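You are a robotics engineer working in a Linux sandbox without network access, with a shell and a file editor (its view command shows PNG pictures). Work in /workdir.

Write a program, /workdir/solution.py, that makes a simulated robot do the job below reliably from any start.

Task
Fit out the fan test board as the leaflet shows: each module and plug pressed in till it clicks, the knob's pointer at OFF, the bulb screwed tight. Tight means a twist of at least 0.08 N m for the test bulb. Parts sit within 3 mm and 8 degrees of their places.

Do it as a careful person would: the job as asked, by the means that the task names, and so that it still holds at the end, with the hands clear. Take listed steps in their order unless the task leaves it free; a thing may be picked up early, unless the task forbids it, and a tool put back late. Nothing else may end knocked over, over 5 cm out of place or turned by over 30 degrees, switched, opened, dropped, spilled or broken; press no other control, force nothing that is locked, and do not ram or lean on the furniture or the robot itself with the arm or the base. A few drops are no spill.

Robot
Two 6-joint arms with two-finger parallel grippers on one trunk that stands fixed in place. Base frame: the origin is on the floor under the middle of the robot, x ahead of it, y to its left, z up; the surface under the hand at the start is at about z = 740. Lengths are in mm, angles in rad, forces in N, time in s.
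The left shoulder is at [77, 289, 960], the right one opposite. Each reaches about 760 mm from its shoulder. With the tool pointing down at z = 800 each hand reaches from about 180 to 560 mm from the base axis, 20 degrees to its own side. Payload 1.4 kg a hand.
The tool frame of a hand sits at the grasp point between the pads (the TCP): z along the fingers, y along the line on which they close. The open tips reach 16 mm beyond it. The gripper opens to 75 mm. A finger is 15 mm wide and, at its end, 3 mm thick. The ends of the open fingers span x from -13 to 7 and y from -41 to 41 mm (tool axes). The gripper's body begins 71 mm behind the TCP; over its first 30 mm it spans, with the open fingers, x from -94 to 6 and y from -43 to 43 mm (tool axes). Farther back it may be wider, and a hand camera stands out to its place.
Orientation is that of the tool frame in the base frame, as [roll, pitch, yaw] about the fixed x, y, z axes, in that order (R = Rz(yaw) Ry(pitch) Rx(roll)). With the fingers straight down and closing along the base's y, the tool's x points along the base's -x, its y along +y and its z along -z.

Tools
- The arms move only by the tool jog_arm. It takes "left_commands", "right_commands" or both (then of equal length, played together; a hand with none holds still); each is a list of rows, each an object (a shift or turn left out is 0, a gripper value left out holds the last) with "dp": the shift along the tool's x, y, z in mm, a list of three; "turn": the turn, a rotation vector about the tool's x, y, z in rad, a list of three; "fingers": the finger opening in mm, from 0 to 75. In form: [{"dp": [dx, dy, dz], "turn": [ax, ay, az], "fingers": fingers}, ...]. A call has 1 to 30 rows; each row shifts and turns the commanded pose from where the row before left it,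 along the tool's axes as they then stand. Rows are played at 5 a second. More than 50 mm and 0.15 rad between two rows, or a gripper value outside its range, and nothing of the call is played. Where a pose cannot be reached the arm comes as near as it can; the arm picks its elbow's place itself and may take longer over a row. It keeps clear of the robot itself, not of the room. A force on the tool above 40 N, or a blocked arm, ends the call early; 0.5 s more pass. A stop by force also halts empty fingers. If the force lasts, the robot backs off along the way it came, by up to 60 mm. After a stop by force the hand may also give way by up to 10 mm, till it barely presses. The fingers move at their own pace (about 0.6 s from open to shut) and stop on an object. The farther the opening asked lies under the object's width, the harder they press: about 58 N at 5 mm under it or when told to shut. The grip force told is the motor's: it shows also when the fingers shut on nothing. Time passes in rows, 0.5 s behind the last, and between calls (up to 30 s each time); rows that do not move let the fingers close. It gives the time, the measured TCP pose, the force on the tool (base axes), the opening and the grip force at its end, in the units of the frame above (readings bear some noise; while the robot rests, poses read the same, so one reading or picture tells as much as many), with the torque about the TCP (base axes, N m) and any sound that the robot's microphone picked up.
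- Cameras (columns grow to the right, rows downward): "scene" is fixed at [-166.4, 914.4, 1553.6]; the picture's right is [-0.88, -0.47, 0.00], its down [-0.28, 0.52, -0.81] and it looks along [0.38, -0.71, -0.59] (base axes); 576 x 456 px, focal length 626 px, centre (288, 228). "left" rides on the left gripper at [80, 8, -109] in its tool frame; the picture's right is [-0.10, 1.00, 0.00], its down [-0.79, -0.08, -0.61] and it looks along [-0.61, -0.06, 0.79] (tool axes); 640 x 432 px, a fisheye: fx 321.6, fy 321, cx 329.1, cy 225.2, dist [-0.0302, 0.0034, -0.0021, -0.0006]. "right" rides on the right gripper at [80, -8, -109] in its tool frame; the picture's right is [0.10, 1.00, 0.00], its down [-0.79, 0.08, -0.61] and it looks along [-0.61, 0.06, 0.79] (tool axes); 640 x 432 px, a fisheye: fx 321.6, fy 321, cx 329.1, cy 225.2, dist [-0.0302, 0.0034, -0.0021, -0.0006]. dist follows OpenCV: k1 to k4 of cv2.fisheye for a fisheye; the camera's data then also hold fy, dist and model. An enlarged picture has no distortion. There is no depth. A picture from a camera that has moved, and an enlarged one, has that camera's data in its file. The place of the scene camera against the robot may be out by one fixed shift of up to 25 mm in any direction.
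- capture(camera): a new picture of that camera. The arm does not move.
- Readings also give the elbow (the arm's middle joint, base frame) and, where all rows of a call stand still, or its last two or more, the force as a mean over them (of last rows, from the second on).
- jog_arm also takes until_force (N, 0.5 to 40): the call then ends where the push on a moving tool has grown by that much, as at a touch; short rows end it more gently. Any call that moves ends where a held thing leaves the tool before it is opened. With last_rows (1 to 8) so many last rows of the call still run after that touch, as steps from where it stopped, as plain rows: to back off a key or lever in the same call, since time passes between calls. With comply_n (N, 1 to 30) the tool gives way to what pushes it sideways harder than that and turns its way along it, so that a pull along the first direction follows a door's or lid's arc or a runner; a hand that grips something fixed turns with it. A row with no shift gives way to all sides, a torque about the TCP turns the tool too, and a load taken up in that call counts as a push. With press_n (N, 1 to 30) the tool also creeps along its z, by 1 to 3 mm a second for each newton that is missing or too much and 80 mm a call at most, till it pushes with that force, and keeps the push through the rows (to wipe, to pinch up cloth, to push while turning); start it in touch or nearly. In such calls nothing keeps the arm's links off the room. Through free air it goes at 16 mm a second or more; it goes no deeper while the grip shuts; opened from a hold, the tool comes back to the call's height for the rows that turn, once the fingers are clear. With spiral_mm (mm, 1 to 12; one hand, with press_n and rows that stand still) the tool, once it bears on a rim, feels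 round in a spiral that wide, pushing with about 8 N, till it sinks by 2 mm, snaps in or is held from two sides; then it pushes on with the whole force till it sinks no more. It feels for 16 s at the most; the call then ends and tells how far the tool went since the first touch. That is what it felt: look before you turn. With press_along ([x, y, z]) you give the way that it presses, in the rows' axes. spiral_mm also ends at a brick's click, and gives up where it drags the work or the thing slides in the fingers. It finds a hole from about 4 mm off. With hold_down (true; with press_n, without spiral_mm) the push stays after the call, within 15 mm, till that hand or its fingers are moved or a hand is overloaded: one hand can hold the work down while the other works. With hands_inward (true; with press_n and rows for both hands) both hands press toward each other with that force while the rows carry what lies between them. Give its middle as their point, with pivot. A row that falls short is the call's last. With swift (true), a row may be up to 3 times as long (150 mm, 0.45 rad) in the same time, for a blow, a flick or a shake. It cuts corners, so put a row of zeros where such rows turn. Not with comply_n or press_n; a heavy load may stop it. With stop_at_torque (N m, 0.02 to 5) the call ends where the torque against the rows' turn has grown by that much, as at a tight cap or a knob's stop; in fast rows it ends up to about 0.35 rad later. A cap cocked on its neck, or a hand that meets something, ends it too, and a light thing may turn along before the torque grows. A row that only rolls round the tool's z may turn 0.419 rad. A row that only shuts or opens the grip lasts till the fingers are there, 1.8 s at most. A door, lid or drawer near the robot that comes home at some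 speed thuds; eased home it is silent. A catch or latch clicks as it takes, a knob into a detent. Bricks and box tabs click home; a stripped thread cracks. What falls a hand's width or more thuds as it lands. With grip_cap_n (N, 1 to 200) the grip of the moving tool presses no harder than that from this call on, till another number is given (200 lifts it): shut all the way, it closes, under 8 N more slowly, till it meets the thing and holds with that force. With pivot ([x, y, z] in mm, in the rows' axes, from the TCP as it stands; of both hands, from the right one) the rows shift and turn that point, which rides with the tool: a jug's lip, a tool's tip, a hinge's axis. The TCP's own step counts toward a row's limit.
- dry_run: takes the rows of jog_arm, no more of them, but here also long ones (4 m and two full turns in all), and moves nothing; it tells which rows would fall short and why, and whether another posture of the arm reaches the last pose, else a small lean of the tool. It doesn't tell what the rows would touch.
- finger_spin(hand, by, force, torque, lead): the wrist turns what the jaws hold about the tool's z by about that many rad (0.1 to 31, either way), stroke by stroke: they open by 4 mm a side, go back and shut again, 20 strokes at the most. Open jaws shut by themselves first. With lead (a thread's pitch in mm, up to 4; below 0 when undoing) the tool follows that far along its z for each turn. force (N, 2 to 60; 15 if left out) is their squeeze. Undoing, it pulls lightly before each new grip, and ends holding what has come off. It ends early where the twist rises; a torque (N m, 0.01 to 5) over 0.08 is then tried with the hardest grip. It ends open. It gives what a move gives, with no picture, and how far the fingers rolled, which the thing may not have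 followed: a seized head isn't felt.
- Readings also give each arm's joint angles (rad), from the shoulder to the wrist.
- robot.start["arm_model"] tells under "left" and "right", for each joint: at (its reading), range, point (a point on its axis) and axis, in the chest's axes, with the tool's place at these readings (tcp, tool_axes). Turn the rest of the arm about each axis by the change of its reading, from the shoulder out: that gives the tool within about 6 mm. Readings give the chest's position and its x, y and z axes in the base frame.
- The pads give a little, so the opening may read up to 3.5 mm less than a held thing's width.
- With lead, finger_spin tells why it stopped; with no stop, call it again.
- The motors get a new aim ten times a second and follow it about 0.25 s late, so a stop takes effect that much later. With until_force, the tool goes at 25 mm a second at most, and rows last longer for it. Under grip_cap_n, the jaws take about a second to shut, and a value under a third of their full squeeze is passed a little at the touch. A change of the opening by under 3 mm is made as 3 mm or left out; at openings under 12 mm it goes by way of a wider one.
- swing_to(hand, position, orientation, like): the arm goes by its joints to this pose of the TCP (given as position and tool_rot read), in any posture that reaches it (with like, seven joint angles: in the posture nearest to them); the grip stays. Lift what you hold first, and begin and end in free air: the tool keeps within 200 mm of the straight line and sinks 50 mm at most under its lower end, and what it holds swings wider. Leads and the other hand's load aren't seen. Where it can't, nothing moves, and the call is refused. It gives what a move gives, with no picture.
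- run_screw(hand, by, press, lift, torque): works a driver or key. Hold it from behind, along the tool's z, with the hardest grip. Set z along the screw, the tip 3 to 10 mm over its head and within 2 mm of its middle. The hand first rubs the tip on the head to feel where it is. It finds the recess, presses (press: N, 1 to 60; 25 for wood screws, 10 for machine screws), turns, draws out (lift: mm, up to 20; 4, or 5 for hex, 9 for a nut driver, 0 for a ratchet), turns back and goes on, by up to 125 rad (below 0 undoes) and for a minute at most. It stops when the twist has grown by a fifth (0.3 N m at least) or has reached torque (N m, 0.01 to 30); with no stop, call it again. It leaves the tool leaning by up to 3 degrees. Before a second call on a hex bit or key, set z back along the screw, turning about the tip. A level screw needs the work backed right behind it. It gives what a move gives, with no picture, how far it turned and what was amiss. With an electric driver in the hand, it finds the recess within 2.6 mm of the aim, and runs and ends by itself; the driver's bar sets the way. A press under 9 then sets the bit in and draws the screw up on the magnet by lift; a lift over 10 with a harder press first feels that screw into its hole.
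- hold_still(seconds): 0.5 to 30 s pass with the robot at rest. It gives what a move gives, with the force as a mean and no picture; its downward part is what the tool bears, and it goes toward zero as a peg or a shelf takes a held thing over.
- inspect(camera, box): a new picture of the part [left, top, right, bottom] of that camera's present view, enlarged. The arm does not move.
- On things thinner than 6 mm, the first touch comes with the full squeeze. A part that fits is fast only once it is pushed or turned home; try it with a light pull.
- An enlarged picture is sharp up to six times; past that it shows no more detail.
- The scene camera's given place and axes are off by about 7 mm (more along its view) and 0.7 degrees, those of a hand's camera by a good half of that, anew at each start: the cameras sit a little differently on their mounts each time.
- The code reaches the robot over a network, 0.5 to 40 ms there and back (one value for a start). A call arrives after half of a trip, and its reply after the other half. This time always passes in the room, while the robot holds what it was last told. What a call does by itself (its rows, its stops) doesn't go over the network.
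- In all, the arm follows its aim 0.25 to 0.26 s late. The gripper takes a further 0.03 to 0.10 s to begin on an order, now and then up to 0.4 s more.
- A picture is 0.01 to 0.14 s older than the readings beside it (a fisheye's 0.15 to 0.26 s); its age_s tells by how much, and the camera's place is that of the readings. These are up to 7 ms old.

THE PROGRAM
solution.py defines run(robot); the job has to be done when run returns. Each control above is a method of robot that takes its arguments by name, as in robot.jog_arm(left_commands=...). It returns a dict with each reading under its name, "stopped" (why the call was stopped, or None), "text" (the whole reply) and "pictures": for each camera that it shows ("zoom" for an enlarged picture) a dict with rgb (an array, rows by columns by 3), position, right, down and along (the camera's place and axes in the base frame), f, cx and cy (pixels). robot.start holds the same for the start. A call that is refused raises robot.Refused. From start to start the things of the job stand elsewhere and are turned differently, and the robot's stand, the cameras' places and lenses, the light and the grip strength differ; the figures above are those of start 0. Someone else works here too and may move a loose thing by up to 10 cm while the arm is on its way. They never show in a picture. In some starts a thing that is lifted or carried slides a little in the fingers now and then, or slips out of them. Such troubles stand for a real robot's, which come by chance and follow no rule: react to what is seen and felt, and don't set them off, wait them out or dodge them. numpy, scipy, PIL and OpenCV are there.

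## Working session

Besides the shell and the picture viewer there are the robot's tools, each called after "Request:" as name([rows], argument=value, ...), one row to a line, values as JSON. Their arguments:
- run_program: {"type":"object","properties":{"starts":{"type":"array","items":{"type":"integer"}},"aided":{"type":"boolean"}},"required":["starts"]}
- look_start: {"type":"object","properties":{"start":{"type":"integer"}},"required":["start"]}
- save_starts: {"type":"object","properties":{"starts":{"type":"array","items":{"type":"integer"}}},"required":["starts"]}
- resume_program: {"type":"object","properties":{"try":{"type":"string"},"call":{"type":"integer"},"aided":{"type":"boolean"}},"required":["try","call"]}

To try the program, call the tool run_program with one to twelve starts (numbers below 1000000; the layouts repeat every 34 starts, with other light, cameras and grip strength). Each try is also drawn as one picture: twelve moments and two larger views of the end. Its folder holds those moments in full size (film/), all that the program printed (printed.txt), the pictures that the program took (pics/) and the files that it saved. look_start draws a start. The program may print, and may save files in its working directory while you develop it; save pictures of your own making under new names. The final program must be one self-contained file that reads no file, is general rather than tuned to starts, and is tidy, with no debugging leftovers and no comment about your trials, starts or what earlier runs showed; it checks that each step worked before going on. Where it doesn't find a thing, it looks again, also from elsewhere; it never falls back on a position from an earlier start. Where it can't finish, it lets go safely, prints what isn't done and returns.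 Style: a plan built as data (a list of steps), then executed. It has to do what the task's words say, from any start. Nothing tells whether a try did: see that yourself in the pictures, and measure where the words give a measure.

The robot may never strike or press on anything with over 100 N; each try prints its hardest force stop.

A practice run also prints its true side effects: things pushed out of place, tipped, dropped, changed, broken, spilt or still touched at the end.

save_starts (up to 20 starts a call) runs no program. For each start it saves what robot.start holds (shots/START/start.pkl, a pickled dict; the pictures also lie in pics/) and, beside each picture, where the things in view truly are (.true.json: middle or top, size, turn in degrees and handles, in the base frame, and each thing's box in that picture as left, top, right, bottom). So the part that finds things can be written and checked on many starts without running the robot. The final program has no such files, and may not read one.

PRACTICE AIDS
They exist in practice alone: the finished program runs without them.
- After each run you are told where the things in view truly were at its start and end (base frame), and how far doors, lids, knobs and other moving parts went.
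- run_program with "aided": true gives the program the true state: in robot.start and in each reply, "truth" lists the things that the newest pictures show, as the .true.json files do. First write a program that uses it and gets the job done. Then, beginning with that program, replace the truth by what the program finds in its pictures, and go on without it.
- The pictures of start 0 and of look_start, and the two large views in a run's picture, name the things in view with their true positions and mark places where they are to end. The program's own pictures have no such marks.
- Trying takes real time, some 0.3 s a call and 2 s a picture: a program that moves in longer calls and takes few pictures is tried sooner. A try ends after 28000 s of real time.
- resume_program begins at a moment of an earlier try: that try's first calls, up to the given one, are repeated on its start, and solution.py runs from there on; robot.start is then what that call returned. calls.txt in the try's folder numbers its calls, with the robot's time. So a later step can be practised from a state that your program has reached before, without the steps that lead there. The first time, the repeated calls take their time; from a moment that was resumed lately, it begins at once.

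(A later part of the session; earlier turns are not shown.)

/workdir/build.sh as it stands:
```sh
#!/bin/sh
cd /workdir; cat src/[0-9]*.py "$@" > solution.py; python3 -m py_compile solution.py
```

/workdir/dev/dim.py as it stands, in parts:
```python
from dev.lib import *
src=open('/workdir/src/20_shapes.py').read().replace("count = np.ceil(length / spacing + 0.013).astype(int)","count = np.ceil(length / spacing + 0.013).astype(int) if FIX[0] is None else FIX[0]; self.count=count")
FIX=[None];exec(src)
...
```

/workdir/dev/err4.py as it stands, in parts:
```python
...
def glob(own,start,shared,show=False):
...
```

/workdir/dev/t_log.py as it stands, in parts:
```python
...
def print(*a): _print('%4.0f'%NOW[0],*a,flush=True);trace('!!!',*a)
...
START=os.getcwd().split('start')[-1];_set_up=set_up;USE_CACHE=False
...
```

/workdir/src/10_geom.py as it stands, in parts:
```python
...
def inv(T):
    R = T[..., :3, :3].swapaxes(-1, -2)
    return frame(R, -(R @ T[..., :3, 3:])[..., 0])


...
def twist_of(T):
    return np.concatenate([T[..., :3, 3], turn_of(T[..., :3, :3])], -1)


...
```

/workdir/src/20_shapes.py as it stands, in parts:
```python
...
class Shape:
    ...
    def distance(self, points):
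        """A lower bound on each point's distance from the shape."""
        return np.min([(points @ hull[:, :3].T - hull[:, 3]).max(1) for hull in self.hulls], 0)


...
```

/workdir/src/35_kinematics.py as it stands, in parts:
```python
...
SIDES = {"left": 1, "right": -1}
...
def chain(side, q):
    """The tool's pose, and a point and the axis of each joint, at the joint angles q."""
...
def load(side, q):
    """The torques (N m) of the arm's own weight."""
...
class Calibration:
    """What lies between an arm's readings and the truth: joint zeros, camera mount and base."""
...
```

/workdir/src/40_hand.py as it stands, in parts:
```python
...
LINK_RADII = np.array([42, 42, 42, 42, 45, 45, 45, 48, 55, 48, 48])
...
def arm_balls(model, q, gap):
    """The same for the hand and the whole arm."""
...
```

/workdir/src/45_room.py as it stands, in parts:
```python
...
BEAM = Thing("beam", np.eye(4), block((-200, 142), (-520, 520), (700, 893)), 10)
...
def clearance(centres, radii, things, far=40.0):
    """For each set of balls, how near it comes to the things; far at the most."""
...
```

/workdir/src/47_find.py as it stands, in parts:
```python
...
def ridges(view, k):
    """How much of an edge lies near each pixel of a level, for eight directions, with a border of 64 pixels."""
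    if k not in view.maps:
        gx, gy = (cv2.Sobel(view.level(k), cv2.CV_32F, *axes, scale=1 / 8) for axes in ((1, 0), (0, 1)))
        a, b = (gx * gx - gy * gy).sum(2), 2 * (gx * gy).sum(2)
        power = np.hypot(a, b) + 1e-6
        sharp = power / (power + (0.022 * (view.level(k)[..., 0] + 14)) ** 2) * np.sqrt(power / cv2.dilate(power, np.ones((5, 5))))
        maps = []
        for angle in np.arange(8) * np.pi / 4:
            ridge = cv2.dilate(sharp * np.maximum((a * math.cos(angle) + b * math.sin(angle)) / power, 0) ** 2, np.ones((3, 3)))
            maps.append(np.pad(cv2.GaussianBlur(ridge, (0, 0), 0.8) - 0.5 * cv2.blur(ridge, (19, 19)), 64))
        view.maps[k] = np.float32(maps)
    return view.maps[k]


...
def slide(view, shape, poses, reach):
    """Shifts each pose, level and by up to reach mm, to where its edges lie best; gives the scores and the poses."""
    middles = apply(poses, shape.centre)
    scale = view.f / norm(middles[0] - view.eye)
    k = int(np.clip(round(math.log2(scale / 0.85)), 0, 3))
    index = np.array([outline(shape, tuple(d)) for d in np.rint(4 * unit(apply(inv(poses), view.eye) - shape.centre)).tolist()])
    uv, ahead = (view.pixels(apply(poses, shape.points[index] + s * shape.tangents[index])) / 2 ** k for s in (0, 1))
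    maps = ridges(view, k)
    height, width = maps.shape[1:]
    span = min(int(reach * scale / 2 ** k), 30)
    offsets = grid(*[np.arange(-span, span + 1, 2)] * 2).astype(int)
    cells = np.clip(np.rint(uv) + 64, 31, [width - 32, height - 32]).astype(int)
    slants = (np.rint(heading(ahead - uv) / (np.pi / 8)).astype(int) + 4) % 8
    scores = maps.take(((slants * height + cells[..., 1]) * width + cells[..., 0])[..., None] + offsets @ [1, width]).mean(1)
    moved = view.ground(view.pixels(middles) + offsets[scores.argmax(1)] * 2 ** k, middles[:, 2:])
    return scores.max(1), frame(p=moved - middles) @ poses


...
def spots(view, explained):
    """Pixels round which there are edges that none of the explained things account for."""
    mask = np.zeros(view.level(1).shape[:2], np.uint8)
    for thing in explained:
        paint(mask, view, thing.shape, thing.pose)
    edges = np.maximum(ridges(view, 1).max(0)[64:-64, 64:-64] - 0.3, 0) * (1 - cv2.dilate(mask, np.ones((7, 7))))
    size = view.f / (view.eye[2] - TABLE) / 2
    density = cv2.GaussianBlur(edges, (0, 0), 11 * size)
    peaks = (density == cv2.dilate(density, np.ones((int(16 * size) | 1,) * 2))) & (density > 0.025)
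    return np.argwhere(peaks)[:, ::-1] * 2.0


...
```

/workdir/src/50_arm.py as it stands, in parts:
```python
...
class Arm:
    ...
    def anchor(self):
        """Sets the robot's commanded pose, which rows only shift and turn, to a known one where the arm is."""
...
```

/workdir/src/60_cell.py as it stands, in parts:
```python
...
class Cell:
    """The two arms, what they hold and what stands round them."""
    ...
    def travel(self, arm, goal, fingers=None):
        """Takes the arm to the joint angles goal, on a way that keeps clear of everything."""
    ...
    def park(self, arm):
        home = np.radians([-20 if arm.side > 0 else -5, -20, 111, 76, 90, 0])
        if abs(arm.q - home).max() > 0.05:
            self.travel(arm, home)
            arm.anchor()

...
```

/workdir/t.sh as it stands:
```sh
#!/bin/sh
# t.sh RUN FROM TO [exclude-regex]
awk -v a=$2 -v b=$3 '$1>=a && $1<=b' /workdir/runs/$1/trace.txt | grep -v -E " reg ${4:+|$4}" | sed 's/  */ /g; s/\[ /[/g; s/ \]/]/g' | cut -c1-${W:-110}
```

```bash
cd /workdir && cat dev/d8.py dev/lib.py; cat src/30_vision.py src/55_grasp.py src/45_room.py src/40_hand.py
```

```text
"""detection on logged runs; with F also false-positive test"""
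from dev.rv import *
ALL=[s.kind for s in PLAN]
FP='F' in sys.argv
for run in [a for a in sys.argv[1:] if a!='F']:
    L,V=survey_views(run);b=L['board'];t=time.time();known=furniture(b)+find_racks(V,b);F=[]
    for usual in (True,False):
        w=list((Counter(ALL)-Counter(t.kind for t in F)).elements())
        if w: F+=find_parts(V,w,b,known+F,usual,.5)
    print(np.min([apply(inv(b),f.middle)[:2] for f in F],0),np.max([apply(inv(b),f.middle)[:2] for f in F],0));print(run,len(F),'%.0fs'%(time.time()-t),[(f.kind,int(np.degrees(np.arccos(min(1,f.pose[2,2])))),round(apply(f.pose,f.shape.corners)[:,2].min()-TABLE,1)) for f in F if f.pose[2,2]<.9998 or abs(apply(f.pose,f.shape.corners)[:,2].min()-TABLE)>2.5])
    if FP:
        for k in ('three-pin plug','knob','fuse carrier','capacitor','rocker switch'):
            t=time.time();G=find_parts(V,[k],b,known+F,False,.46);print('   FP',k,len(G),'%.0fs'%(time.time()-t))
import sys,glob,pickle,json,time,os
sys.path.insert(0,'/workdir'); sys.path.insert(0,'/workdir/dev')
for _f in sorted(glob.glob('/workdir/src/[0-9]*.py')):
    exec(compile(open(_f).read(),_f,'exec'))
from mont import mont
trace=print
def deg6(x): return np.r_[x[:3],np.degrees(x[3:])]
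np.set_printoptions(precision=2,suppress=True,linewidth=170)
def campose(p):
    u,_,v=np.linalg.svd(np.c_[p['right'],p['down'],p['along']]);return frame(u@v,p['position'])
def draw(view,items,gamma=0.7,scale=1,crop=None):
    im=(255*(view.rgb[...,::-1]/255.)**gamma).astype(np.uint8)
    if scale!=1: im=cv2.resize(im,None,fx=scale,fy=scale,interpolation=cv2.INTER_CUBIC)
    im=np.ascontiguousarray(im);allp=[]
    for it in items:
        shape,pose=it[:2];col=it[2] if len(it)>2 else (0,0,255)
        idx,_=shape.seen_from(apply(inv(pose),view.camera[:3,3]))
        P=apply(pose,shape.points[idx]);ok=view.shows(P,but=it[3] if len(it)>3 else None)
        uv=(view.pixels(P)+.5)*scale-.5;allp.append(uv)
        for (u,v),o in zip(uv,ok):
            if o: cv2.circle(im,(int(round(u*8)),int(round(v*8))),6,col,-1,cv2.LINE_AA,3)
    if crop:
        uv=np.vstack(allp);c=(uv.min(0)+uv.max(0))/2;r=(uv.max(0)-uv.min(0)).max()*.6
        M=np.array([[crop/2/r,0,crop/2-c[0]*crop/2/r],[0,crop/2/r,crop/2-c[1]*crop/2/r]])
        im=cv2.warpAffine(im,M,(crop,crop),flags=cv2.INTER_AREA)
    return im
def show6(T): return np.r_[T[:3,3],np.degrees(turn_of(T[:3,:3]))]
def load_shots(run):
    L=pickle.load(open(run+'/log.pkl','rb'));files=sorted(glob.glob(run+'/pics/*_zoom.png'),key=lambda f:int(f.split('/')[-1].split('_')[0]))
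    out=[]
    for m,f in zip(L['shots'],files):
        j=json.load(open(f[:-3]+'json'));j['rgb']=np.ascontiguousarray(cv2.imread(f)[...,::-1]);j.update(f=m['f'],cx=m['cx'],cy=m['cy'])
        out.append((Shot(j,m['hand'],m['q'],m['play'],m['gap']),m['tag']))
    return L,out
def mkview(models,s,covers=()):
    T=models[s.hand].tool(s.q)
    v=View(s.picture,T@models[s.hand].mount,finger_covers(T,s.gap,1.0),(1,1,1));v.covers=list(covers);return v
Shot=namedtuple("Shot","picture hand q play gap")
# ---------------------------------------------------------------- fitting shapes to pictures

class View:
    """An undistorted picture with its camera's pose and the things that may hide part of it."""

    def __init__(self, picture, camera, hand, white):
        self.rgb, self.f, self.white = picture["rgb"], picture["f"], np.float32(white)
        self.middle = np.array([picture["cx"], picture["cy"]]) - 0.5
        self.size = np.array(self.rgb.shape[1::-1])
        self.camera, self.eye, self.hand, self.covers = camera, camera[:3, 3], hand, []
        self.levels, self.maps = {}, {}

    def level(self, k):
        """Brightness and two colour differences, at 1 / 2 ** k of the full size."""
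        if k not in self.levels:
            if k:
                self.levels[k] = cv2.pyrDown(self.level(k - 1))
            else:
                smooth = cv2.GaussianBlur(self.rgb.astype(np.float32), (0, 0), 0.7)
                self.levels[k] = cv2.transform(smooth, OPPONENT)
        return self.levels[k]

    def pixels(self, points):
        c = apply(inv(self.camera), points)
        return c[..., :2] / np.maximum(c[..., 2:], 1) * self.f + self.middle

    def ground(self, uv, z):
        """The points at the height z that show at these pixels."""
        rays = np.concatenate([(uv - self.middle) / self.f, np.ones_like(uv[..., :1])], -1) @ self.camera[:3, :3].T
        return self.eye + rays * ((z - self.eye[2]) / np.minimum(rays[..., 2:], -0.02))

    def shows(self, points, but=None):
        """Which points fall in the picture and are hidden by nothing."""
        uv = self.pixels(points)
        return ((uv > 3) & (uv < self.size - 4)).all(1) & unhidden(points, self.eye, self.hand + self.covers, but)

    def move(self, motion):
        """Puts the camera and its hand elsewhere."""
        self.camera = motion @ self.camera
        self.eye = self.camera[:3, 3]
        for thing, _ in self.hand:
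            thing.pose = motion @ thing.pose

    def edges(self, shape, pose, most, but=None):
        """At most so many evenly spread edge samples of the shape that show, and the share that shows."""
        index, _ = shape.seen_from(apply(inv(pose), self.eye))
        if len(index) > most:
            total = np.cumsum(shape.weights[index])
            index = index[np.searchsorted(total, (np.arange(most) + 0.5) / most * total[-1])]
        good = self.shows(apply(pose, shape.points[index]), but=but)
        return index[good], good.mean() if len(good) else 0.0

    def lines(self, shape, pose, index):
        """Pixels and normals of edge samples, and how a twist of the shape moves them along the normals."""
        T = inv(self.camera) @ pose
        local = shape.points[index]
        c, d = apply(T, local), shape.tangents[index] @ T[:3, :3].T
        flat = c[:, :2] / c[:, 2:]
        along = unit(d[:, :2] - flat * d[:, 2:])
        normal = np.c_[-along[:, 1], along[:, 0]]
        pull = (np.c_[normal, -(normal * flat).sum(1)] * self.f / c[:, 2:]) @ T[:3, :3]
        return flat * self.f + self.middle, normal, np.c_[pull, np.cross(local, pull)]

    def crossings(self, uv, normal, reach):
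        """Offsets and strengths of the picture's edges across each line, within reach pixels."""
        k = int(np.clip(math.floor(math.log2(reach / 7)), 0, 3))
        step = 2 ** k * 0.7
        count = int(reach / step) + 2
        offsets = np.arange(-count, count + 1) * step
        along = np.c_[normal[:, 1], -normal[:, 0]] * 2 ** k * 1.3
        base = uv[:, None] + offsets[:, None] * normal[:, None]
        left, mid, right = (cv2.remap(self.level(k), ((base + s * along[:, None]) / 2 ** k).astype(np.float32), None,
                                      cv2.INTER_LINEAR, borderMode=cv2.BORDER_REPLICATE) for s in (-1, 0, 1))
        profile = (left + mid + right) / 3
        across = np.linalg.norm(profile[:, 2:] - profile[:, :-2], axis=2) / 1.4
        aslant = np.linalg.norm(left - right, axis=2)[:, 2:-2] / 2.6
        a, b, c = across[:, :-2], across[:, 1:-1], across[:, 2:]
        peak = (b > a) & (b >= c)
        fine = np.where(peak, 0.5 * (a - c) / np.minimum(a - 2 * b + c, -1e-9), 0)
        grain = 0.022 * (profile[:, 2:-2, 0] + 14)
        strength = peak * b ** 2 / (b ** 2 + 4 * aslant ** 2 + grain ** 2) * np.sqrt(b / (b.max(1, keepdims=True) + 1e-9))
        return offsets[2:-2] + fine * step, strength


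Fit = namedtuple("Fit", "pose score information shown")


def fit_shape(views, shape, pose, prior, reach, but=None, most=220, riders=()):
    """Refines a pose on the edges in the views, searching reach mm at first.

    prior is the information matrix of pose, in the shape's frame; riders are things that move with it.
    """
    members = [(shape, np.eye(4), but)] + [(t.shape, inv(pose) @ t.pose, t) for t in riders]
    T, score, shown, information = pose, 0.0, 0.0, np.zeros((6, 6))
    for stage, span in enumerate([reach * 0.45 ** k for k in range(6) if reach * 0.45 ** k > 0.55] + [0.5, 0.5]):
        if stage % 2 == 0:
            samples = [[view.edges(s, T @ place, most if s is shape else 90, own) for s, place, own in members] for view in views]
            shown = max(sample[0][1] for sample in samples)
        rows = []
        for view, sample in zip(views, samples):
            lines = [view.lines(s, T @ place, index) for (s, place, _), (index, _) in zip(members, sample)]
            uv, normal = (np.vstack([line[k] for line in lines]) for k in (0, 1))
            if len(uv) >= 8:
                pixels = max(span * view.f / norm(apply(T, shape.centre) - view.eye), 2.2)
                slopes = np.vstack([line[2] @ adjoint(inv(member[1])) for line, member in zip(lines, members)])
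                rows.append((slopes, *view.crossings(uv, normal, pixels * 1.3), pixels / 2))
        if not rows:
            return Fit(T, 0.0, np.zeros((6, 6)), 0.0)
        x, away = np.zeros(6), twist_of(inv(pose) @ T)
        for _ in range(5):
            information, push, hits = np.zeros((6, 6)), np.zeros(6), []
            for slopes, offsets, strength, sigma in rows:
                w = strength * np.exp(-0.5 * ((offsets - (slopes @ x)[:, None]) / sigma) ** 2)
                total = w.sum(1)
                goal = (w * offsets).sum(1) / (total + 1e-9)
                weight = total / (total + 0.2) / (4 * sigma ** 2)
                information += slopes.T @ (slopes * weight[:, None])
                push += slopes.T @ (goal * weight)
                hits.append(w.max(1))
            x = np.linalg.solve(information + prior, push - prior @ away)
        T = T @ twist(x)
        score = float(np.concatenate(hits).mean())
    return Fit(T, score, information, shown)


# ---------------------------------------------------------------- ways to hold a part

Grasps = namedtuple("Grasps", "tools widths costs bearings")
WIDE = 70
CAP_HOLDS = [(23.6, 5), (25.0, 5), (26.4, 5), (10, 4)]

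# For each kind: the (height, finger depth) pairs at which it may be held, the firmest first, and the y of its side faces.
HOLDS = {"bulb holder": ([(37, 7), (37, 5), (21.5, 3)], 0), "bulb": ([(50.5, 8), (50.5, 5), (26, 6)], 0),
         "fuse carrier": ([(24, 6), (24, 2.5)], 0), "knob": ([(11.5, 7), (12, 4)], 0),
         "capacitor": ([(43, 6), (43, 3.5), (33, 5), (21, 5)], 0), "neon tester": ([(28, 7), (28, 3.5)], 0),
         "three-pin plug": ([(29, 7), (29, 4)], -6)}


@cache
def grasps(kind):
    """Tool poses in the part's frame, ordered by the bearing of the fingers' line, with widths and costs."""
    shape, (holds, side_y) = SHAPES[kind], HOLDS.get(kind, (CAP_HOLDS, 0))
    count = 24 if kind in ROUND or kind == "bulb holder" else 4
    bearing, tilt, choice = grid(np.arange(count) * 2 * np.pi / count, np.radians(np.arange(-172.5, 181, 7.5)), range(len(holds))).T
    height, depth = np.array(holds)[choice.astype(int)].T
    across = rz(bearing)[..., 1]
    line = np.arange(-45, 45.1, 0.5)
    centres = np.c_[np.zeros_like(height), side_y * across[:, 0] ** 2, height]
    lines = {tuple(key) for key in np.c_[centres, across]}
    spans = {key: line[shape.distance(key[:3] + np.outer(line, key[3:])) < 0.05][[0, -1]] for key in lines}
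    low, high = np.array([spans[tuple(key)] for key in np.c_[centres, across]]).T
    tools = pointing(centres + across * (low + high)[:, None] / 2, bearing, tilt) @ shift(z=depth - 16)
    free = clearance(*hand_balls(tools, high - low + 5, 1), [Thing(kind, np.eye(4))], 3) > 0
    useful = (abs(tilt) < 1.2) | (np.round(np.degrees(tilt) / 7.5) % 2 == 0)
    widths = np.where(free & useful & (high - low < 74.5), high - low, np.inf)
    return Grasps(tools, widths, 0.12 * choice + 0.5 * (depth < 4) + 1.5 * (widths > WIDE), count)


def steady(part):
    """Poses over the origin in which a part may be set down for a new grip."""
    poses = np.array(rests(part.kind))
    upright = (poses[:, 2, 2] > 0.99) & (part.kind not in ("fuse carrier", "capacitor"))
    sideways = (abs(poses[:, 2, 2]) < 0.6) & (part.pose[2, 2] < 0.9 or not upright.any())
    if part.kind in ROUND:
        poses[sideways] = poses[sideways] @ frame(rz(heading(poses[sideways, 2, :2]) - heading(part.pose[2, :2])))
    return poses[upright | sideways]


# ---------------------------------------------------------------- what is in the way

def block(x, y, z):
    return Shape([prism(rect(x[1] - x[0], y[1] - y[0], sum(x) / 2, sum(y) / 2), *z)], spacing=1e4)


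BEAM = Thing("beam", np.eye(4), block((-200, 142), (-520, 520), (700, 893)), 10)
LEAFLET = Shape([[np.c_[np.full(3, x), [(150, 0), (340, 0), (315, 252)]] for x in (-208, 212)]], spacing=1e4)
NEIGHBOURS = [((-900, -428), (-200, 140), (0, 60)), ((-900, -445), (140, 380), (0, 260)), ((-430, -366), (-82, -4), (0, 40)),
              ((-423, -359), (48, 112), (0, 47)), ((-405, -377), (66, 94), (0, 142)), ((-400, -357), (-155, -129), (0, 20))]
TABLE_LOW, TABLE_HIGH = np.array([-420, -255]), np.array([520, 380])


def furniture(board):
    """The work place that the board is screwed to, with the next work place to its left."""
    bench = board @ shift(z=TABLE - PLATE)
    return [BEAM, Thing("table", bench, block((-1000, 560), (-262, 420), (-50, 0))),
            Thing("wall", bench, block((TABLE_HIGH[0], 900), (-1000, 600), (-50, 900)), 2),
            Thing("leaflet", bench, LEAFLET, 4), Thing("board", board, BOARD_BOX),
            Thing("brackets", bench, block((-162, 178), (-12, 12), (0, 7))),
            *[Thing("neighbour", bench, block(*box), 3) for box in NEIGHBOURS]]


def on_table(board, point, margin):
    place = apply(inv(board), point)[:2]
    return (place > TABLE_LOW - margin).all() and (place < TABLE_HIGH + margin).all()


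def clearance(centres, radii, things, far=40.0):
    """For each set of balls, how near it comes to the things; far at the most."""
    flat = centres.reshape(-1, 3)
    radii = np.broadcast_to(radii, centres.shape[:-1]).ravel()
    gaps = np.full(len(flat), far)
    for thing in things:
        shape = thing.shape
        index = np.flatnonzero(norm(flat - thing.middle) < shape.radius + radii + far + thing.pad)
        local = apply(inv(thing.pose), flat[index])
        rough = norm(np.maximum(abs(local - shape.centre) - (shape.high - shape.centre), 0)) - radii[index] - thing.pad
        near = rough < gaps[index]
        if near.any():
            index = index[near]
            fine = shape.distance(local[near]) - radii[index] - thing.pad
            gaps[index] = np.minimum(gaps[index], np.where(rough[near] > -radii[index] - thing.pad, np.maximum(fine, rough[near]), fine))
    return gaps.reshape(centres.shape[:-1]).min(-1)


def apart(centres, radii, other_centres, other_radii):
    """For each set of balls, how near it comes to another set; only every few of the fingers' points count."""
    mine, theirs = ((r > 0) | (np.arange(len(r)) % 7 == 0) for r in (radii, other_radii))
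    distances = cdist(centres[..., mine, :].reshape(-1, 3), other_centres[theirs]) - np.maximum(other_radii[theirs], 8)
    return (distances.min(1).reshape(*centres.shape[:-2], -1) - np.maximum(radii[mine], 8)).min(-1)


# ---------------------------------------------------------------- the hand's shape

FINGER = np.array([(16, -6.5, 2.8), (5, -17, 4.6), (-5, -26, 6.8), (-21, -41, 12), (-33, -53, 17), (-48, -93, 23), (-60, -93, 23)])


def finger_shape(sign):
    """A finger with its pad in the plane y = 0; FINGER lists z, its back edge's x and its thickness."""
    rings = [at(rect(6.5 - back, thick, (6.5 + back) / 2, sign * thick / 2), z) for z, back, thick in FINGER[::-1]]
    return Shape([rings[k:k + 2] for k in range(len(rings) - 1)], spacing=20)


def finger_points():
    points = []
    for z in (16, 12, 8, 3, -3, -10, -18, -27, -37, -48, -60):
        back, thick = (np.interp(-z, -FINGER[:, 0], FINGER[:, k]) for k in (1, 2))
        points.append(grid(np.linspace(back, 6.5, 3 + int((6.5 - back) / 18)), [0, thick], [z]))
    return np.vstack(points)


FINGER_SHAPES = {sign: finger_shape(sign) for sign in (-1, 1)}
FINGER_POINTS = finger_points()
PALM = Shape([prism(rect(101, 110, -44, 0), -90, -52), lathe([(31, -200), (31, -88)], -44, 0, 8)], spacing=1e4)
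CAMERA = Shape([prism(rect(112, 40, 44, 0), -131, -106)], spacing=1e4)
HAND_BALLS = np.array([*np.c_[grid([-82, -56, -30, -4], [-32, 0, 32], [-76]), np.full(12, 15)], (-80, 0, -98, 20),
                       *[(-44, 0, z, 31) for z in (-105, -135, -166)],
                       *[(x, 8, -119, 7) for x in range(-5, 80, 12)], (87, 8, -118, 14.5)], float)
LINK_RADII = np.array([42, 42, 42, 42, 45, 45, 45, 48, 55, 48, 48])


def hand_balls(T, gap, side):
    """Centres and radii of balls that cover the fingers and the hand with its camera."""
    across = np.multiply.outer(gap, [[0, 0.5, 0]])
    fingers = np.concatenate([FINGER_POINTS + across, FINGER_POINTS * [1, -1, 1] - across], -2)
    centres = np.concatenate([apply(T, fingers), apply(T, HAND_BALLS[:, :3] * [1, side, 1])], -2)
    return centres, np.r_[np.zeros(2 * len(FINGER_POINTS)), HAND_BALLS[:, 3]]


def arm_balls(model, q, gap):
    """The same for the hand and the whole arm."""
    T, points, axes = chain(model.side, q + model.errors[:6] + sag(model.side, q))
    hand, radii = hand_balls(T, gap, model.side)
    shoulder, elbow, wrist, neck = (points[..., k, :] for k in (1, 2, 3, 4))
    links = [neck + model.side * s * axes[..., 4, :] for s in (45, 72)] + [(neck + wrist) / 2]
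    links += [wrist + s / 5 * (elbow - wrist) for s in range(6)] + [elbow + s * (shoulder - elbow) for s in (0.3, 0.6)]
    return apply(model.base, np.concatenate([hand, np.stack(links, -2)], -2)), np.r_[radii, LINK_RADII]


def finger_covers(T, gap, margin):
    fingers = [Thing("finger", T @ shift(y=sign * gap / 2), shape) for sign, shape in FINGER_SHAPES.items()]
    return [(thing, margin) for thing in [Thing("palm", T, PALM), *fingers]]


def hands_apart(givers, gaps, taker, gap):
    """How near two hands come while one goes in to the pose taker, and the other leaves each of the poses givers."""
    hand = [t for t, _ in finger_covers(np.eye(4), gap + 4, 0)] + [Thing("camera", np.eye(4), CAMERA)]
    room = np.full(len(givers), 15.0)
    for come, go in ((0, 0), (14, 0), (0, 14), (35, 0), (0, 35)):
        clear = room > 4
        if clear.any():
            poses = shift(z=come) @ inv(taker) @ givers[clear] @ shift(z=-go)
            room[clear] = np.minimum(room[clear], clearance(*hand_balls(poses, gaps[clear] + 4, 0), hand, 15))
    return room
```

```bash
cd /workdir && sed -i "s#'runs/030_start3'#'030_start3'#" dev/m1.py && python3 -m dev.m1 | grep -v seen
```

```text
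MEM bare [11, 11]
MEM imports [79, 79]
MEM src [92, 92]
MEM views [170, 143]
[(640, 640, 3), (640, 640, 3), (640, 640, 3), (640, 640, 3), (640, 640, 3), (640, 640, 3), (640, 640, 3), (640, 640, 3), (640, 640, 3), (640, 640, 3), (640, 640, 3), (640, 640, 3), (640, 640, 3), (640, 640, 3), (640, 640, 3), (640, 640, 3), (640, 640, 3), (640, 640, 3)]
MEM racks [223, 186]
MEM parts [407, 407]
110.592 {0: 18.874368, 1: 115.605504, 2: 0.0, 3: 0.0, 'tints': 24.576}
MEM del [407, 234]
```

```bash
cd /workdir && cat > dev/_e.py <<'EOF'
from dev.ed import *
sub('src/20_shapes.py','''        return np.min([(points @ hull[:, :3].T - hull[:, 3]).max(1) for hull in self.hulls], 0)
''','''        return np.concatenate([np.min([(batch @ hull[:, :3].T - hull[:, 3]).max(1) for hull in self.hulls], 0)
                               for batch in np.array_split(points, 1 + len(points) // 3000)])
''')
sub('src/47_find.py','view.maps[k] = np.float32(maps)','view.maps[k] = np.float16(maps)')
sub('src/47_find.py','offsets @ [1, width]).mean(1)','offsets @ [1, width]).mean(1, dtype=np.float32)')
sub('src/47_find.py','edges = np.maximum(ridges(view, 1).max(0)[64:-64, 64:-64] - 0.3, 0)','edges = np.maximum(np.float32(ridges(view, 1)[:, 64:-64, 64:-64]).max(0) - 0.3, 0)')
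EOF
python3 -m dev._e && python3 -m dev.m2 | grep -E "grasps (bulb|capacitor) |shut|fetch"; time python3 -m dev.m1 | grep -v seen
```

```text
MEM grasps bulb holder [175, 135] 1.0
MEM grasps capacitor socket [135, 135] 1.0
MEM grasps bulb [179, 135] 1.8
MEM grasps capacitor [206, 148] 2.3
MEM shut_in [162, 162] 18.0
MEM fetch [186, 186] 29.4
MEM fetch [202, 202] 45.7
MEM fetch [203, 203] 53.1
MEM fetch [204, 204] 63.6
MEM bare [11, 11]
MEM imports [79, 79]
MEM src [91, 91]
MEM views [170, 143]
[(640, 640, 3), (640, 640, 3), (640, 640, 3), (640, 640, 3), (640, 640, 3), (640, 640, 3), (640, 640, 3), (640, 640, 3), (640, 640, 3), (640, 640, 3), (640, 640, 3), (640, 640, 3), (640, 640, 3), (640, 640, 3), (640, 640, 3), (640, 640, 3), (640, 640, 3), (640, 640, 3)]
MEM racks [206, 171]
MEM parts [350, 344]
110.592 {0: 9.437184, 1: 57.802752, 2: 0.0, 3: 0.0, 'tints': 24.576}
MEM del [344, 228]
real	0m6.739s
user	0m6.746s
sys	0m0.246s
```

```bash
cd /workdir && W=170 ./t.sh 030_start6 1170 1270; grep -n "go there" -B3 -A1 runs/030_start13/trace.txt | cut -c1-170
```

```text
1172 locate 0.69 shown 0.94 [2.2 -0.5 0.4 76.9 -133.3 -0.3]
1172 capacitor right cost 1.3 14@32 w23 
1178 locate 0.68 shown 0.95 [-0.7 0.1 0.4 0.3 -0.2 0.1]
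1191 at grip [0.8 0.5 -0.4 1.5 0. 0.1] 29.0 23.985558
1194 held 0.64 shown 0.87 [2.4 1.2 2.1 5.4 -4. 1.3]
1194 carry ['enter inf', 'hand_over inf', 'put_down 6.0']
1206 held 0.63 shown 0.88 [0.1 0.2 -0.2 9.5 0.3 1.4]
1212 put [-0.2 -0. 0.8 0.1 -0. -0.2]
1215 capacitor right cost 1.4 52@-26 w24 
1225 locate 0.71 shown 1.00 [0.2 2.2 -1.2 -81.4 45.4 0.9]
1225 capacitor right cost 1.0 30@-25h w24 
1236 locate 0.72 shown 1.00 [0. -0.1 2.4 -105.9 57.7 -0.2]
1236 capacitor right cost 1.3 32@-50h w23 
1239 locate 0.75 shown 0.81 [0. 0.5 0.2 -110.6 60.8 0.]
1239 capacitor right cost 1.5 52@-21 w23 
1251 !!! capacitor: the right arm was stopped: it can't go there
1251 capacitor right cost 1.5 52@-21 w23 
1253 !!! capacitor: the right arm was stopped: it can't go there
1253 capacitor right cost 1.5 52@-21 w23 
1255 !!! capacitor: the right arm was stopped: it can't go there
1255 capacitor right cost 1.5 52@-21 w23 
1258 !!! capacitor: the right arm was stopped: it can't go there
1258 capacitor right cost 1.5 52@-21 w23 
1260 !!! capacitor: the right arm was stopped: it can't go there
1260 capacitor right cost 1.5 52@-21 w23 
1262 !!! capacitor: the right arm was stopped: it can't go there
1262 capacitor right cost 1.5 52@-21 w23 
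1264 !!! capacitor: the right arm was stopped: it can't go there
1264 capacitor right cost 1.5 52@-21 w23 
1266 !!! capacitor: the right arm was stopped: it can't go there
1266 !!! FAILED capacitor Trouble("the capacitor couldn't be fitted")
1266 ===== neon tester
1266 neon tester right cost 7.5 0@5 w22 FETCH
365-1060 locate 0.85 shown 1.00 [-1.4  0.4 -0.8 -0.3 -0.3 -0.2]
366-1060 fuse carrier right cost 0.9 15@-37 w38 
367-1069 locate 0.93 shown 1.00 [ 1.3 -0.3  1.2  0.3  0.3  0.2]
368:1076 !!! fuse carrier: the left arm was stopped: it can't go there
369-1082 fuse carrier left cost 1.4 44@-37 w38 
```

```bash
cd /workdir && cat dev/s3.py; python3 -m dev.s3 030_start6 1238 1256; echo; python3 -m dev.s3 030_start13 1068 1083; cat src/35_kinematics.py | head -70
```

```text
from dev.lib import *
L=pickle.load(open(f'/workdir/runs/{sys.argv[1]}/log.pkl','rb'));a,b=map(float,sys.argv[2:4])
np.set_printoptions(precision=1)
for c in L['calls']:
    r=c['reply'];h=c['hand']
    if a<=r['time_s']<=b:
        q=np.delete(r[h+'_joint angles'],2);print(r['time_s'],h[0],np.degrees(q).round(),'lead',np.degrees(c['cmd']-q).round(1),np.round(r[h+'_position']),np.round(r[h+'_wrist_force']),r[h+'_grip_width'],r.get('heard') or '')
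1238.7 r [ 57.  27. 126.  39. 121. -98.] lead [ 0.3 -0.2 -0.1  0.1  0.1  0. ] [ 311. -138.  813.] [ 1.  1. -1.] 36.4 
1243.8 r [ 53.   5. 124.  44. 131.  -4.] lead [-0.5 -1.  -1.1  1.1  1.4  2. ] [ 302. -167.  914.] [-1.  0. -3.] 33.5 
1247.9 r [ 50. -13. 123.  48. 140.  71.] lead [-0.4 -0.1 -0.2  0.1 -0.3 -0.1] [ 318. -152.  988.] [-1.  1. -0.] 33.5 
1250.2 r [ 51.  11. 148.  -1. 140.  73.] lead [-0.1 -0.1 -0.1  0.  -0.   0. ] [ 317. -144.  811.] [0. 0. 2.] 33.5 
1251.0 r [ 51.  11. 148.  -1. 140.  73.] lead [-0.1 -0.1 -0.1  0.2 -0.   0. ] [ 318. -144.  811.] [ 0.  0. -1.] 33.5 
1252.4 r [ 50.  11. 148.  -1. 140.  72.] lead [-0.1 -0.1 -0.1  0.   0.  -0. ] [ 318. -145.  811.] [-1.  0.  1.] 33.5 
1253.1 r [ 50.  11. 148.  -1. 140.  73.] lead [-0.1 -0.1 -0.1 -0.1  0.  -0.1] [ 318. -145.  811.] [-0. -0. -1.] 33.5 
1254.6 r [ 50.  11. 148.  -1. 140.  72.] lead [-0.1 -0.2 -0.2  0.   0.  -0. ] [ 318. -145.  811.] [0. 1. 2.] 33.5 
1255.3 r [ 50.  11. 148.  -1. 140.  72.] lead [-0.1 -0.2 -0.2  0.   0.  -0. ] [ 318. -145.  811.] [-0. -1. -1.] 33.5 

1069.3 r [ 41.  47.  76.  54. 105.  83.] lead [ 0.2 -0.1 -0.5  0.1  0.2  0.1] [402.   1. 809.] [-2. -2. -0.] 52.7 
1073.7 l [  1. -35. 123.  54.  80. -11.] lead [ 0.2  0.2 -0.2  0.  -0.2 -0.1] [ 284.  273. 1029.] [-0.  0. -1.] 50.3 
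1075.8 l [ 31.   2. 129.   5.  89.  -0.] lead [-0.1 -0.1 -0.3  0.  -0.1 -0.1] [393.  95. 904.] [1. 0. 3.] 50.3 
1076.5 l [ 31.   2. 129.   4.  89.  -0.] lead [ 0.1 -0.1 -0.3  0.8 -0.3 -0.1] [396.  94. 906.] [-1.  0. -2.] 50.3 
1077.5 l [ 31.   2. 129.   4.  89.   0.] lead [ 0.2 -0.1 -0.3  0.8 -0.4 -0.2] [396.  96. 906.] [-1. -1. -1.] 58.1 
1078.2 l [ 31.   2. 129.   4.  89.   0.] lead [-0.  -0.1 -0.3  0.  -0.1 -0.1] [396.  96. 906.] [-1.  1. -1.] 58.1 
1078.9 l [ 31.   2. 129.   4.  89.   0.] lead [-0.  -0.1 -0.3  0.  -0.2 -0.1] [396.  96. 906.] [-1.  2.  0.] 58.1 
1079.6 r [ 41.  47.  76.  54. 105.  83.] lead [ 0.2 -0.1 -0.3 -0.   0.2  0.1] [403.   1. 810.] [-0. -0. -1.] 60.9 
1081.8 r [ 41.  44.  70.  63. 105.  83.] lead [-0.2 -0.5  0.4 -0.2  0.   0. ] [406.  -1. 854.] [ 2.  2. -1.] 60.9 
# ---------------------------------------------------------------- the arms' geometry

SIDES = {"left": 1, "right": -1}
DOWN = np.diag([-1.0, 1.0, -1.0])
JOINT_LOW = np.array([-2.5, -1.45, 0.5, -1.49, 0.1, -2.01])
JOINT_HIGH = np.array([1.12, 1.98, 2.95, 1.49, 3.04, 2.01])
FOREARM, FOREARM_RISE = math.hypot(245, 60), math.atan2(60, 245)
GEAR_GIVE = np.radians([0, 0.05, 0, 0.31, 0.88, 0])


def chain(side, q):
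    """The tool's pose, and a point and the axis of each joint, at the joint angles q."""
    R1 = rz(-side * q[..., 0])
    R2, R3, R4 = (R1 @ ry(q[..., 1:k + 2].sum(-1) - k * np.pi / 2) for k in range(3))
    R6 = R4 @ rx(side * (q[..., 4] - np.pi / 2)) @ rz(side * q[..., 5])
    p1 = np.broadcast_to([60, 300.0 * side, 960], R1.shape[:-1])
    p2 = p1 + 20 * R1[..., 0]
    p3 = p2 + 264 * R2[..., 2]
    p4 = p3 + R3 @ [245, 0, 60]
    p5 = p4 - 74 * R4[..., 2]
    axes = [-side * R1[..., 2], R1[..., 1], R1[..., 1], R1[..., 1], side * R4[..., 0], side * R6[..., 2]]
    return frame(R6 @ DOWN, p5 + R6 @ [-44, 0, -166.3]), np.stack([p1, p2, p3, p4, p5, p5], -2), np.stack(axes, -2)


def angles(side, T):
    """The joint angles, elbow up, that give the tool's pose T; NaN beyond the arm's length."""
    wrist = apply(T, [-44, 0, -166.3]) - [60, 300.0 * side, 960]
    bearing = heading(wrist)
    R = rz(-bearing) @ T[..., :3, :3] @ DOWN
    pitch, roll = np.arctan2(R[..., 0, 2], R[..., 2, 2]), -np.arcsin(np.clip(R[..., 1, 2], -1, 1))
    spin = heading((rx(-roll) @ ry(-pitch) @ R)[..., 0])
    out, up = norm(wrist[..., :2]) - 20 + 74 * np.sin(pitch), wrist[..., 2] + 74 * np.cos(pitch)
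    cosine = (out * out + up * up - 264 ** 2 - FOREARM ** 2) / (2 * 264 * FOREARM)
    bend = np.arccos(np.where(abs(cosine) < 1, cosine, np.nan))
    shoulder = np.arctan2(out, up) - np.arctan2(FOREARM * np.sin(bend), 264 + FOREARM * cosine)
    elbow = bend + FOREARM_RISE
    return np.stack([-side * bearing, shoulder, elbow, wrap(pitch - shoulder - elbow + np.pi), side * roll + np.pi / 2, side * spin], -1)


def jacobian(side, q, point=(0, 0, 0)):
    """How a point of the tool's frame shifts, and the tool turns, with each joint."""
    T, points, axes = chain(side, q)
    return np.concatenate([np.cross(axes, apply(T, point)[..., None, :] - points), axes], -1).swapaxes(-1, -2)


def load(side, q):
    """The torques (N m) of the arm's own weight."""
    T, points, axes = chain(side, q)
    weights = np.triu(np.tile([0, 1.4, 1.0, 0.47, 0.4, 0.8], (6, 1))) * 9.81e-3
    centres = np.concatenate([(points[..., :-1, :] + points[..., 1:, :]) / 2, apply(T, [[-38, 0, -100]])], -2)
    moments = weights @ centres - weights.sum(1)[:, None] * points
    return axes[..., 1] * moments[..., 0] - axes[..., 0] * moments[..., 1]


def sag(side, q):
    """How far the gears give under that weight."""
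    torque = load(side, q)
    return GEAR_GIVE * torque + np.radians([0, 0, 0, 0.11, 0, 0]) * np.tanh(torque / 0.05)


def pointing(position, yaw=0.0, tilt=0.0):
    """A tool pose with the fingers closing level, leaning by tilt from straight down towards yaw."""
    return frame(rz(yaw) @ ry(-tilt) @ DOWN, position)


class Calibration:
    """What lies between an arm's readings and the truth: joint zeros, camera mount and base."""

    SPREAD = np.r_[np.radians([1.5, 1, 1, 3, 1.5, 1.5]), 1.5, 1.5, 5, np.radians([0.3] * 3), 3, 3, 5, np.radians([0.4, 0.5])]
```

```bash
cd /workdir && cat > dev/s4.py <<'EOF'
from dev.lib import *
rows=[]
for f in sorted(glob.glob('/workdir/runs/0[23]*/log.pkl')):
    try: L=pickle.load(open(f,'rb'))
    except Exception: continue
    for c in L.get('calls',[]):
        if 'q' in c and np.shape(c['q'])==(6,): rows.append(np.r_[SIDES[c['hand']],c['q']])
R=np.array(rows);print(len(R),np.percentile(np.degrees(R[:,3]),[50,90,99,99.9,100]))
def feats(side,q):
    m=Calibration(side);c,r=arm_balls(m,q,40.);T,P,A=chain(side,q)
    hand=c[:len(r)-len(LINK_RADII)+3];hr=r[:len(hand)]
    upper=np.linspace(P[1],P[2],8);base=np.linspace(P[0]-[0,0,70],P[0]+[0,0,20],4)
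    return np.array([(cdist(hand,upper).min(1)-hr).min(),(cdist(hand,base).min(1)-hr).min(),(hand[:,0]-hr).min(),clearance(c,r,[BEAM],300),*P[3],*P[4]])
print(feats(-1,np.radians([51,11,148,-1,140,73])))
F=np.array([feats(int(r[0]),r[1:]) for r in R[R[:,3]>np.radians(135)]]);Q=np.degrees(R[R[:,3]>np.radians(135)][:,1:])
for k in range(4):
    i=np.argsort(F[:,k]);seen=[]
    for j in i:
        if all(abs(Q[j]-s).max()>6 for s in seen):
            seen.append(Q[j]);print(k,F[j].round(),Q[j].round())
            if len(seen)>3:break
EOF
python3 -m dev.s4; W=150 ./t.sh 030_start13 1020 1100
```

```text
14988 [ 67.91 113.11 144.78 158.83 162.9 ]
[ 158.85  185.73  161.08   17.    194.79 -133.54 1011.92  212.24 -112.    943.31]
0 [  87.  104.  161.   32.  277. -173. 1036.  270. -177.  962.] [ 30.  12. 138.  36. 111.  -6.]
0 [ 112.  133.  178.   25.  221.  270. 1003.  244.  266.  932.] [ 10.   5. 160.  -3. 124.  57.]
0 [ 113.  132.  176.   24.  220.  270. 1020.  243.  266.  950.] [ 11.  -1. 159.   4. 124.  57.]
0 [ 117.  133.  193.   51.  288.  199. 1059.  293.  197.  985.] [ 24.   8. 136.  32.  91. -19.]
1 [  87.  104.  161.   32.  277. -173. 1036.  270. -177.  962.] [ 30.  12. 138.  36. 111.  -6.]
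1 [ 124.  125.  183.   31.  310.  388. 1013.  310.  388.  939.] [-19.  19. 136.  25.  93.  15.]
1 [ 119.  128.  172.   32.  256. -289. 1064.  250. -289.  991.] [  3.  -4. 147.  42.  97.  69.]
1 [ 130.  129.  173.   22.  256. -289. 1034.  251. -290.  960.] [  3.   2. 150.  32.  98.  69.]
2 [ 169.  181.  107.   93.  137.  212. 1181.  170.  175. 1126.] [ 49. -36. 138.  35.  85. -99.]
2 [ 151.  158.  107.   74.  137.  211. 1149.  169.  173. 1094.] [ 49. -35. 145.  28.  85. -99.]
2 [ 148.  156.  118.   57.  147.  199. 1127.  179.  161. 1073.] [ 49. -30. 148.  19.  85. -99.]
2 [ 129.  149.  119.   47.  180. -173. 1148.  205. -146. 1084.] [ 47. -20. 137.  33. 117.  39.]
3 [ 168.  199.  168.   16.  206. -120. 1012.  218. -105.  941.] [ 51.  14. 144.   7. 141.  74.]
3 [ 160.  187.  163.   19.  197. -134. 1013.  215. -113.  944.] [ 50.  11. 148.  -1. 140.  72.]
3 [ 130.  152.  171.   19.  210.  217. 1012.  250.  195.  954.] [ 29.   3. 158. -18. 110.  23.]
3 [129. 152. 172.  20. 210. 217. 968. 249. 194. 910.] [ 29.  18. 160. -36. 110.  23.]
1023 ===== fuse carrier
1023 fuse carrier right cost 0.9 15@-36 w38 
1032 locate 0.93 shown 1.00 [-0.4 0.2 0.5 0.3 0.5 -0.3]
1032 fuse carrier left cost 1.4 44@-37 w38 
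1041 locate 0.86 shown 1.00 [-1. 0.6 -0.4 -0.2 -0.3 -0.2]
1041 fuse carrier right cost 0.9 15@-37 w38 
1051 locate 0.93 shown 1.00 [1.2 -0.4 0.6 0.3 0.3 0.1]
1051 fuse carrier left cost 1.4 44@-37 w38 
1060 locate 0.85 shown 1.00 [-1.4 0.4 -0.8 -0.3 -0.3 -0.2]
1060 fuse carrier right cost 0.9 15@-37 w38 
1069 locate 0.93 shown 1.00 [1.3 -0.3 1.2 0.3 0.3 0.2]
1076 !!! fuse carrier: the left arm was stopped: it can't go there
1082 fuse carrier left cost 1.4 44@-37 w38 
1089 locate 0.86 shown 1.00 [-1.1 0.1 -0.8 -0.4 -0.3 -0.2]
1089 fuse carrier right cost 0.9 15@-37 w38 
1098 locate 0.93 shown 1.00 [1.3 -0.3 0.7 0.3 0.3 0.2]
1098 fuse carrier left cost 1.4 44@-37 w38 
```

```bash
cd /workdir && cat > dev/t_z1.py <<'EOF'
def _run(robot):
    cell=Cell(robot);cell.fixed=[BEAM]
    for a in cell.arms:a.anchor()
    for a in cell.arms:cell.park(a)
    rng=np.random.default_rng(int(START));out=[]
    arm=cell.arms[int(START)%2];q0=np.radians([20,5,115,45,100,0]);cell.travel(arm,q0,40);arm.anchor();q0=arm.command
    def probe(q):
        path=np.linspace(q0,q,21);P=chain(arm.side,path)[0];S=twist_of(inv(P[:-1])@P[1:])
        r=robot.dry_run(**{arm.hand+'_commands':[{'dp':s[:3].round(1).tolist(),'turn':s[3:].round(4).tolist()} for s in S]})
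        out.append((arm.side,path,{k:v for k,v in r.items() if k!='pictures'}));return r
    r=probe(np.radians([52,12,150,-4,140,73]));print(r['text'][:900]);print(list(r))
    n=0;t=time.time()
    while n<450 and time.time()-t<420:
        q=rng.uniform(np.radians([-30,-30,105,-85,20,-115]),np.radians([64,60,169,85,160,115]))
        T=chain(arm.side,q)[0];c,rr=arm_balls(arm.model,q,40.)
        if T[2,2]>0.2 or (c[:,2]-rr).min()<738 or clearance(c,rr,[BEAM],99)<0 or T[0,3]>400 or T[2,3]>1000: continue
        probe(q);n+=1
    pickle.dump(out,open('dry.pkl','wb'));print(n)
EOF
./build.sh dev/t_log.py dev/t_z1.py
```

```text
(no output)
```

Request:
run_program(starts=[1,6])

```text
start 1: the program ran to its end; ended at 13 s after 459 calls; force stops 0; side effects: none; picture: runs/031_start1/film.png
truly, at the start (base frame, mm): bulb holder middle [709.0, 269.0, 763.0], turned -21.0 degrees; capacitor socket middle [557.0, 278.0, 753.0], turned 36.0 degrees; two-pin socket middle [699.0, -317.0, 753.0], turned 110.0 degrees; three-pin socket middle [340.0, 216.0, 753.0], turned 19.0 degrees; main switch middle [324.0, -228.0, 755.0], turned 33.0 degrees; fuse base middle [623.0, 13.0, 753.0], turned -11.0 degrees; pilot lamp middle [318.0, -337.0, 756.0], turned -16.0 degrees; rocker switch middle [390.0, 63.0, 755.0], turned 33.0 degrees; rocker switch middle [355.0, -83.0, 755.0], turned 26.0 degrees; rocker switch middle [405.0, -16.0, 755.0], turned 74.0 degrees; fan regulator middle [463.0, 202.0, 759.0], turned -142.0 degrees; test bulb middle [407.0, -327.0, 776.0], turned 172.0 degrees; fuse carrier middle [462.0, -211.0, 749.0], turned -160.0 degrees; regulator knob middle [400.0, -389.0, 749.0], turned 113.0 degrees; test capacitor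 middle [367.0, -191.0, 752.0], turned 29.0 degrees; test capacitor middle [387.0, -132.0, 752.0], turned -119.0 degrees
truly, at the end (base frame, mm): bulb holder middle [709.0, 269.0, 763.0], turned -21.0 degrees; capacitor socket middle [557.0, 278.0, 753.0], turned 36.0 degrees; two-pin socket middle [699.0, -317.0, 753.0], turned 110.0 degrees; three-pin socket middle [340.0, 216.0, 753.0], turned 19.0 degrees; main switch middle [324.0, -228.0, 755.0], turned 33.0 degrees; fuse base middle [623.0, 13.0, 753.0], turned -11.0 degrees; pilot lamp middle [318.0, -337.0, 756.0], turned -16.0 degrees; rocker switch middle [390.0, 63.0, 755.0], turned 33.0 degrees; rocker switch middle [355.0, -83.0, 755.0], turned 26.0 degrees; rocker switch middle [405.0, -16.0, 755.0], turned 74.0 degrees; fan regulator middle [463.0, 202.0, 759.0], turned -142.0 degrees; test bulb middle [407.0, -327.0, 776.0], turned 172.0 degrees; fuse carrier middle [462.0, -211.0, 749.0], turned -160.0 degrees; regulator knob middle [400.0, -389.0, 749.0], turned 113.0 degrees; test capacitor middle [367.0, -191.0, 752.0], turned 29.0 degrees; test capacitor middle [387.0, -132.0, 752.0], turned -119.0 degrees
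  10 right hand would fall short: row 18, 19, 20 (row 18: the arm would meet the robot's body; short by 4.0 mm and 0.052 rad; no clear posture reaches the last pose from here; it does with the tool turned by [-0.122, 0.105, -0.209] rad about the base axes)
  10 ['stopped', 'text', 'right hand would fall short', 'pictures']
  10 450
  10 cpu 3 rss 101 clicks 0

start 6: the program ran to its end; ended at 15 s after 459 calls; force stops 0; side effects: none; picture: runs/031_start6/film.png
truly, at the start (base frame, mm): bulb holder middle [748.0, 223.0, 763.0], turned 111.0 degrees; capacitor socket middle [565.0, 182.0, 753.0], turned 76.0 degrees; two-pin socket middle [322.0, 41.0, 753.0], turned 84.0 degrees; three-pin socket middle [304.0, 222.0, 753.0], turned -98.0 degrees; main switch middle [351.0, 110.0, 755.0], turned 84.0 degrees; fuse base middle [278.0, -83.0, 753.0], turned -107.0 degrees; pilot lamp middle [292.0, -149.0, 756.0], turned -149.0 degrees; rocker switch middle [356.0, -130.0, 755.0], turned -19.0 degrees; rocker switch middle [285.0, 147.0, 755.0], turned 120.0 degrees; rocker switch middle [371.0, -243.0, 755.0], turned -2.0 degrees; fan regulator middle [386.0, 209.0, 759.0], turned -165.0 degrees; test bulb middle [520.0, -201.0, 776.0], turned -28.0 degrees; fuse carrier middle [274.0, -291.0, 749.0], turned -105.0 degrees; regulator knob middle [518.0, -450.0, 749.0], turned -106.0 degrees; test capacitor middle [574.0, -109.0, 752.0], turned 122.0 degrees; test capacitor middle [319.0, -245.0, 752.0], turned -45.0 degrees
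truly, at the end (base frame, mm): bulb holder middle [748.0, 223.0, 763.0], turned 111.0 degrees; capacitor socket middle [565.0, 182.0, 753.0], turned 76.0 degrees; two-pin socket middle [322.0, 41.0, 753.0], turned 84.0 degrees; three-pin socket middle [304.0, 222.0, 753.0], turned -98.0 degrees; main switch middle [351.0, 110.0, 755.0], turned 84.0 degrees; fuse base middle [278.0, -83.0, 753.0], turned -107.0 degrees; pilot lamp middle [292.0, -149.0, 756.0], turned -149.0 degrees; rocker switch middle [356.0, -130.0, 755.0], turned -19.0 degrees; rocker switch middle [285.0, 147.0, 755.0], turned 120.0 degrees; rocker switch middle [371.0, -243.0, 755.0], turned -2.0 degrees; fan regulator middle [386.0, 209.0, 759.0], turned -165.0 degrees; test bulb middle [520.0, -201.0, 776.0], turned -28.0 degrees; fuse carrier middle [274.0, -291.0, 749.0], turned -105.0 degrees; regulator knob middle [518.0, -450.0, 749.0], turned -106.0 degrees; test capacitor middle [574.0, -109.0, 752.0], turned 122.0 degrees; test capacitor middle [319.0, -245.0, 752.0], turned -45.0 degrees
  12 left hand would fall short: row 18, 19, 20 (row 18: the arm would meet the robot's body; short by 5.0 mm and 0.052 rad; no clear posture reaches the last pose from here; it does with the tool turned by [0.0, 0.227, 0.122] rad about the base axes)
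  12 ['stopped', 'text', 'left hand would fall short', 'pictures']
  12 450
  12 cpu 3 rss 100 clicks 0
```

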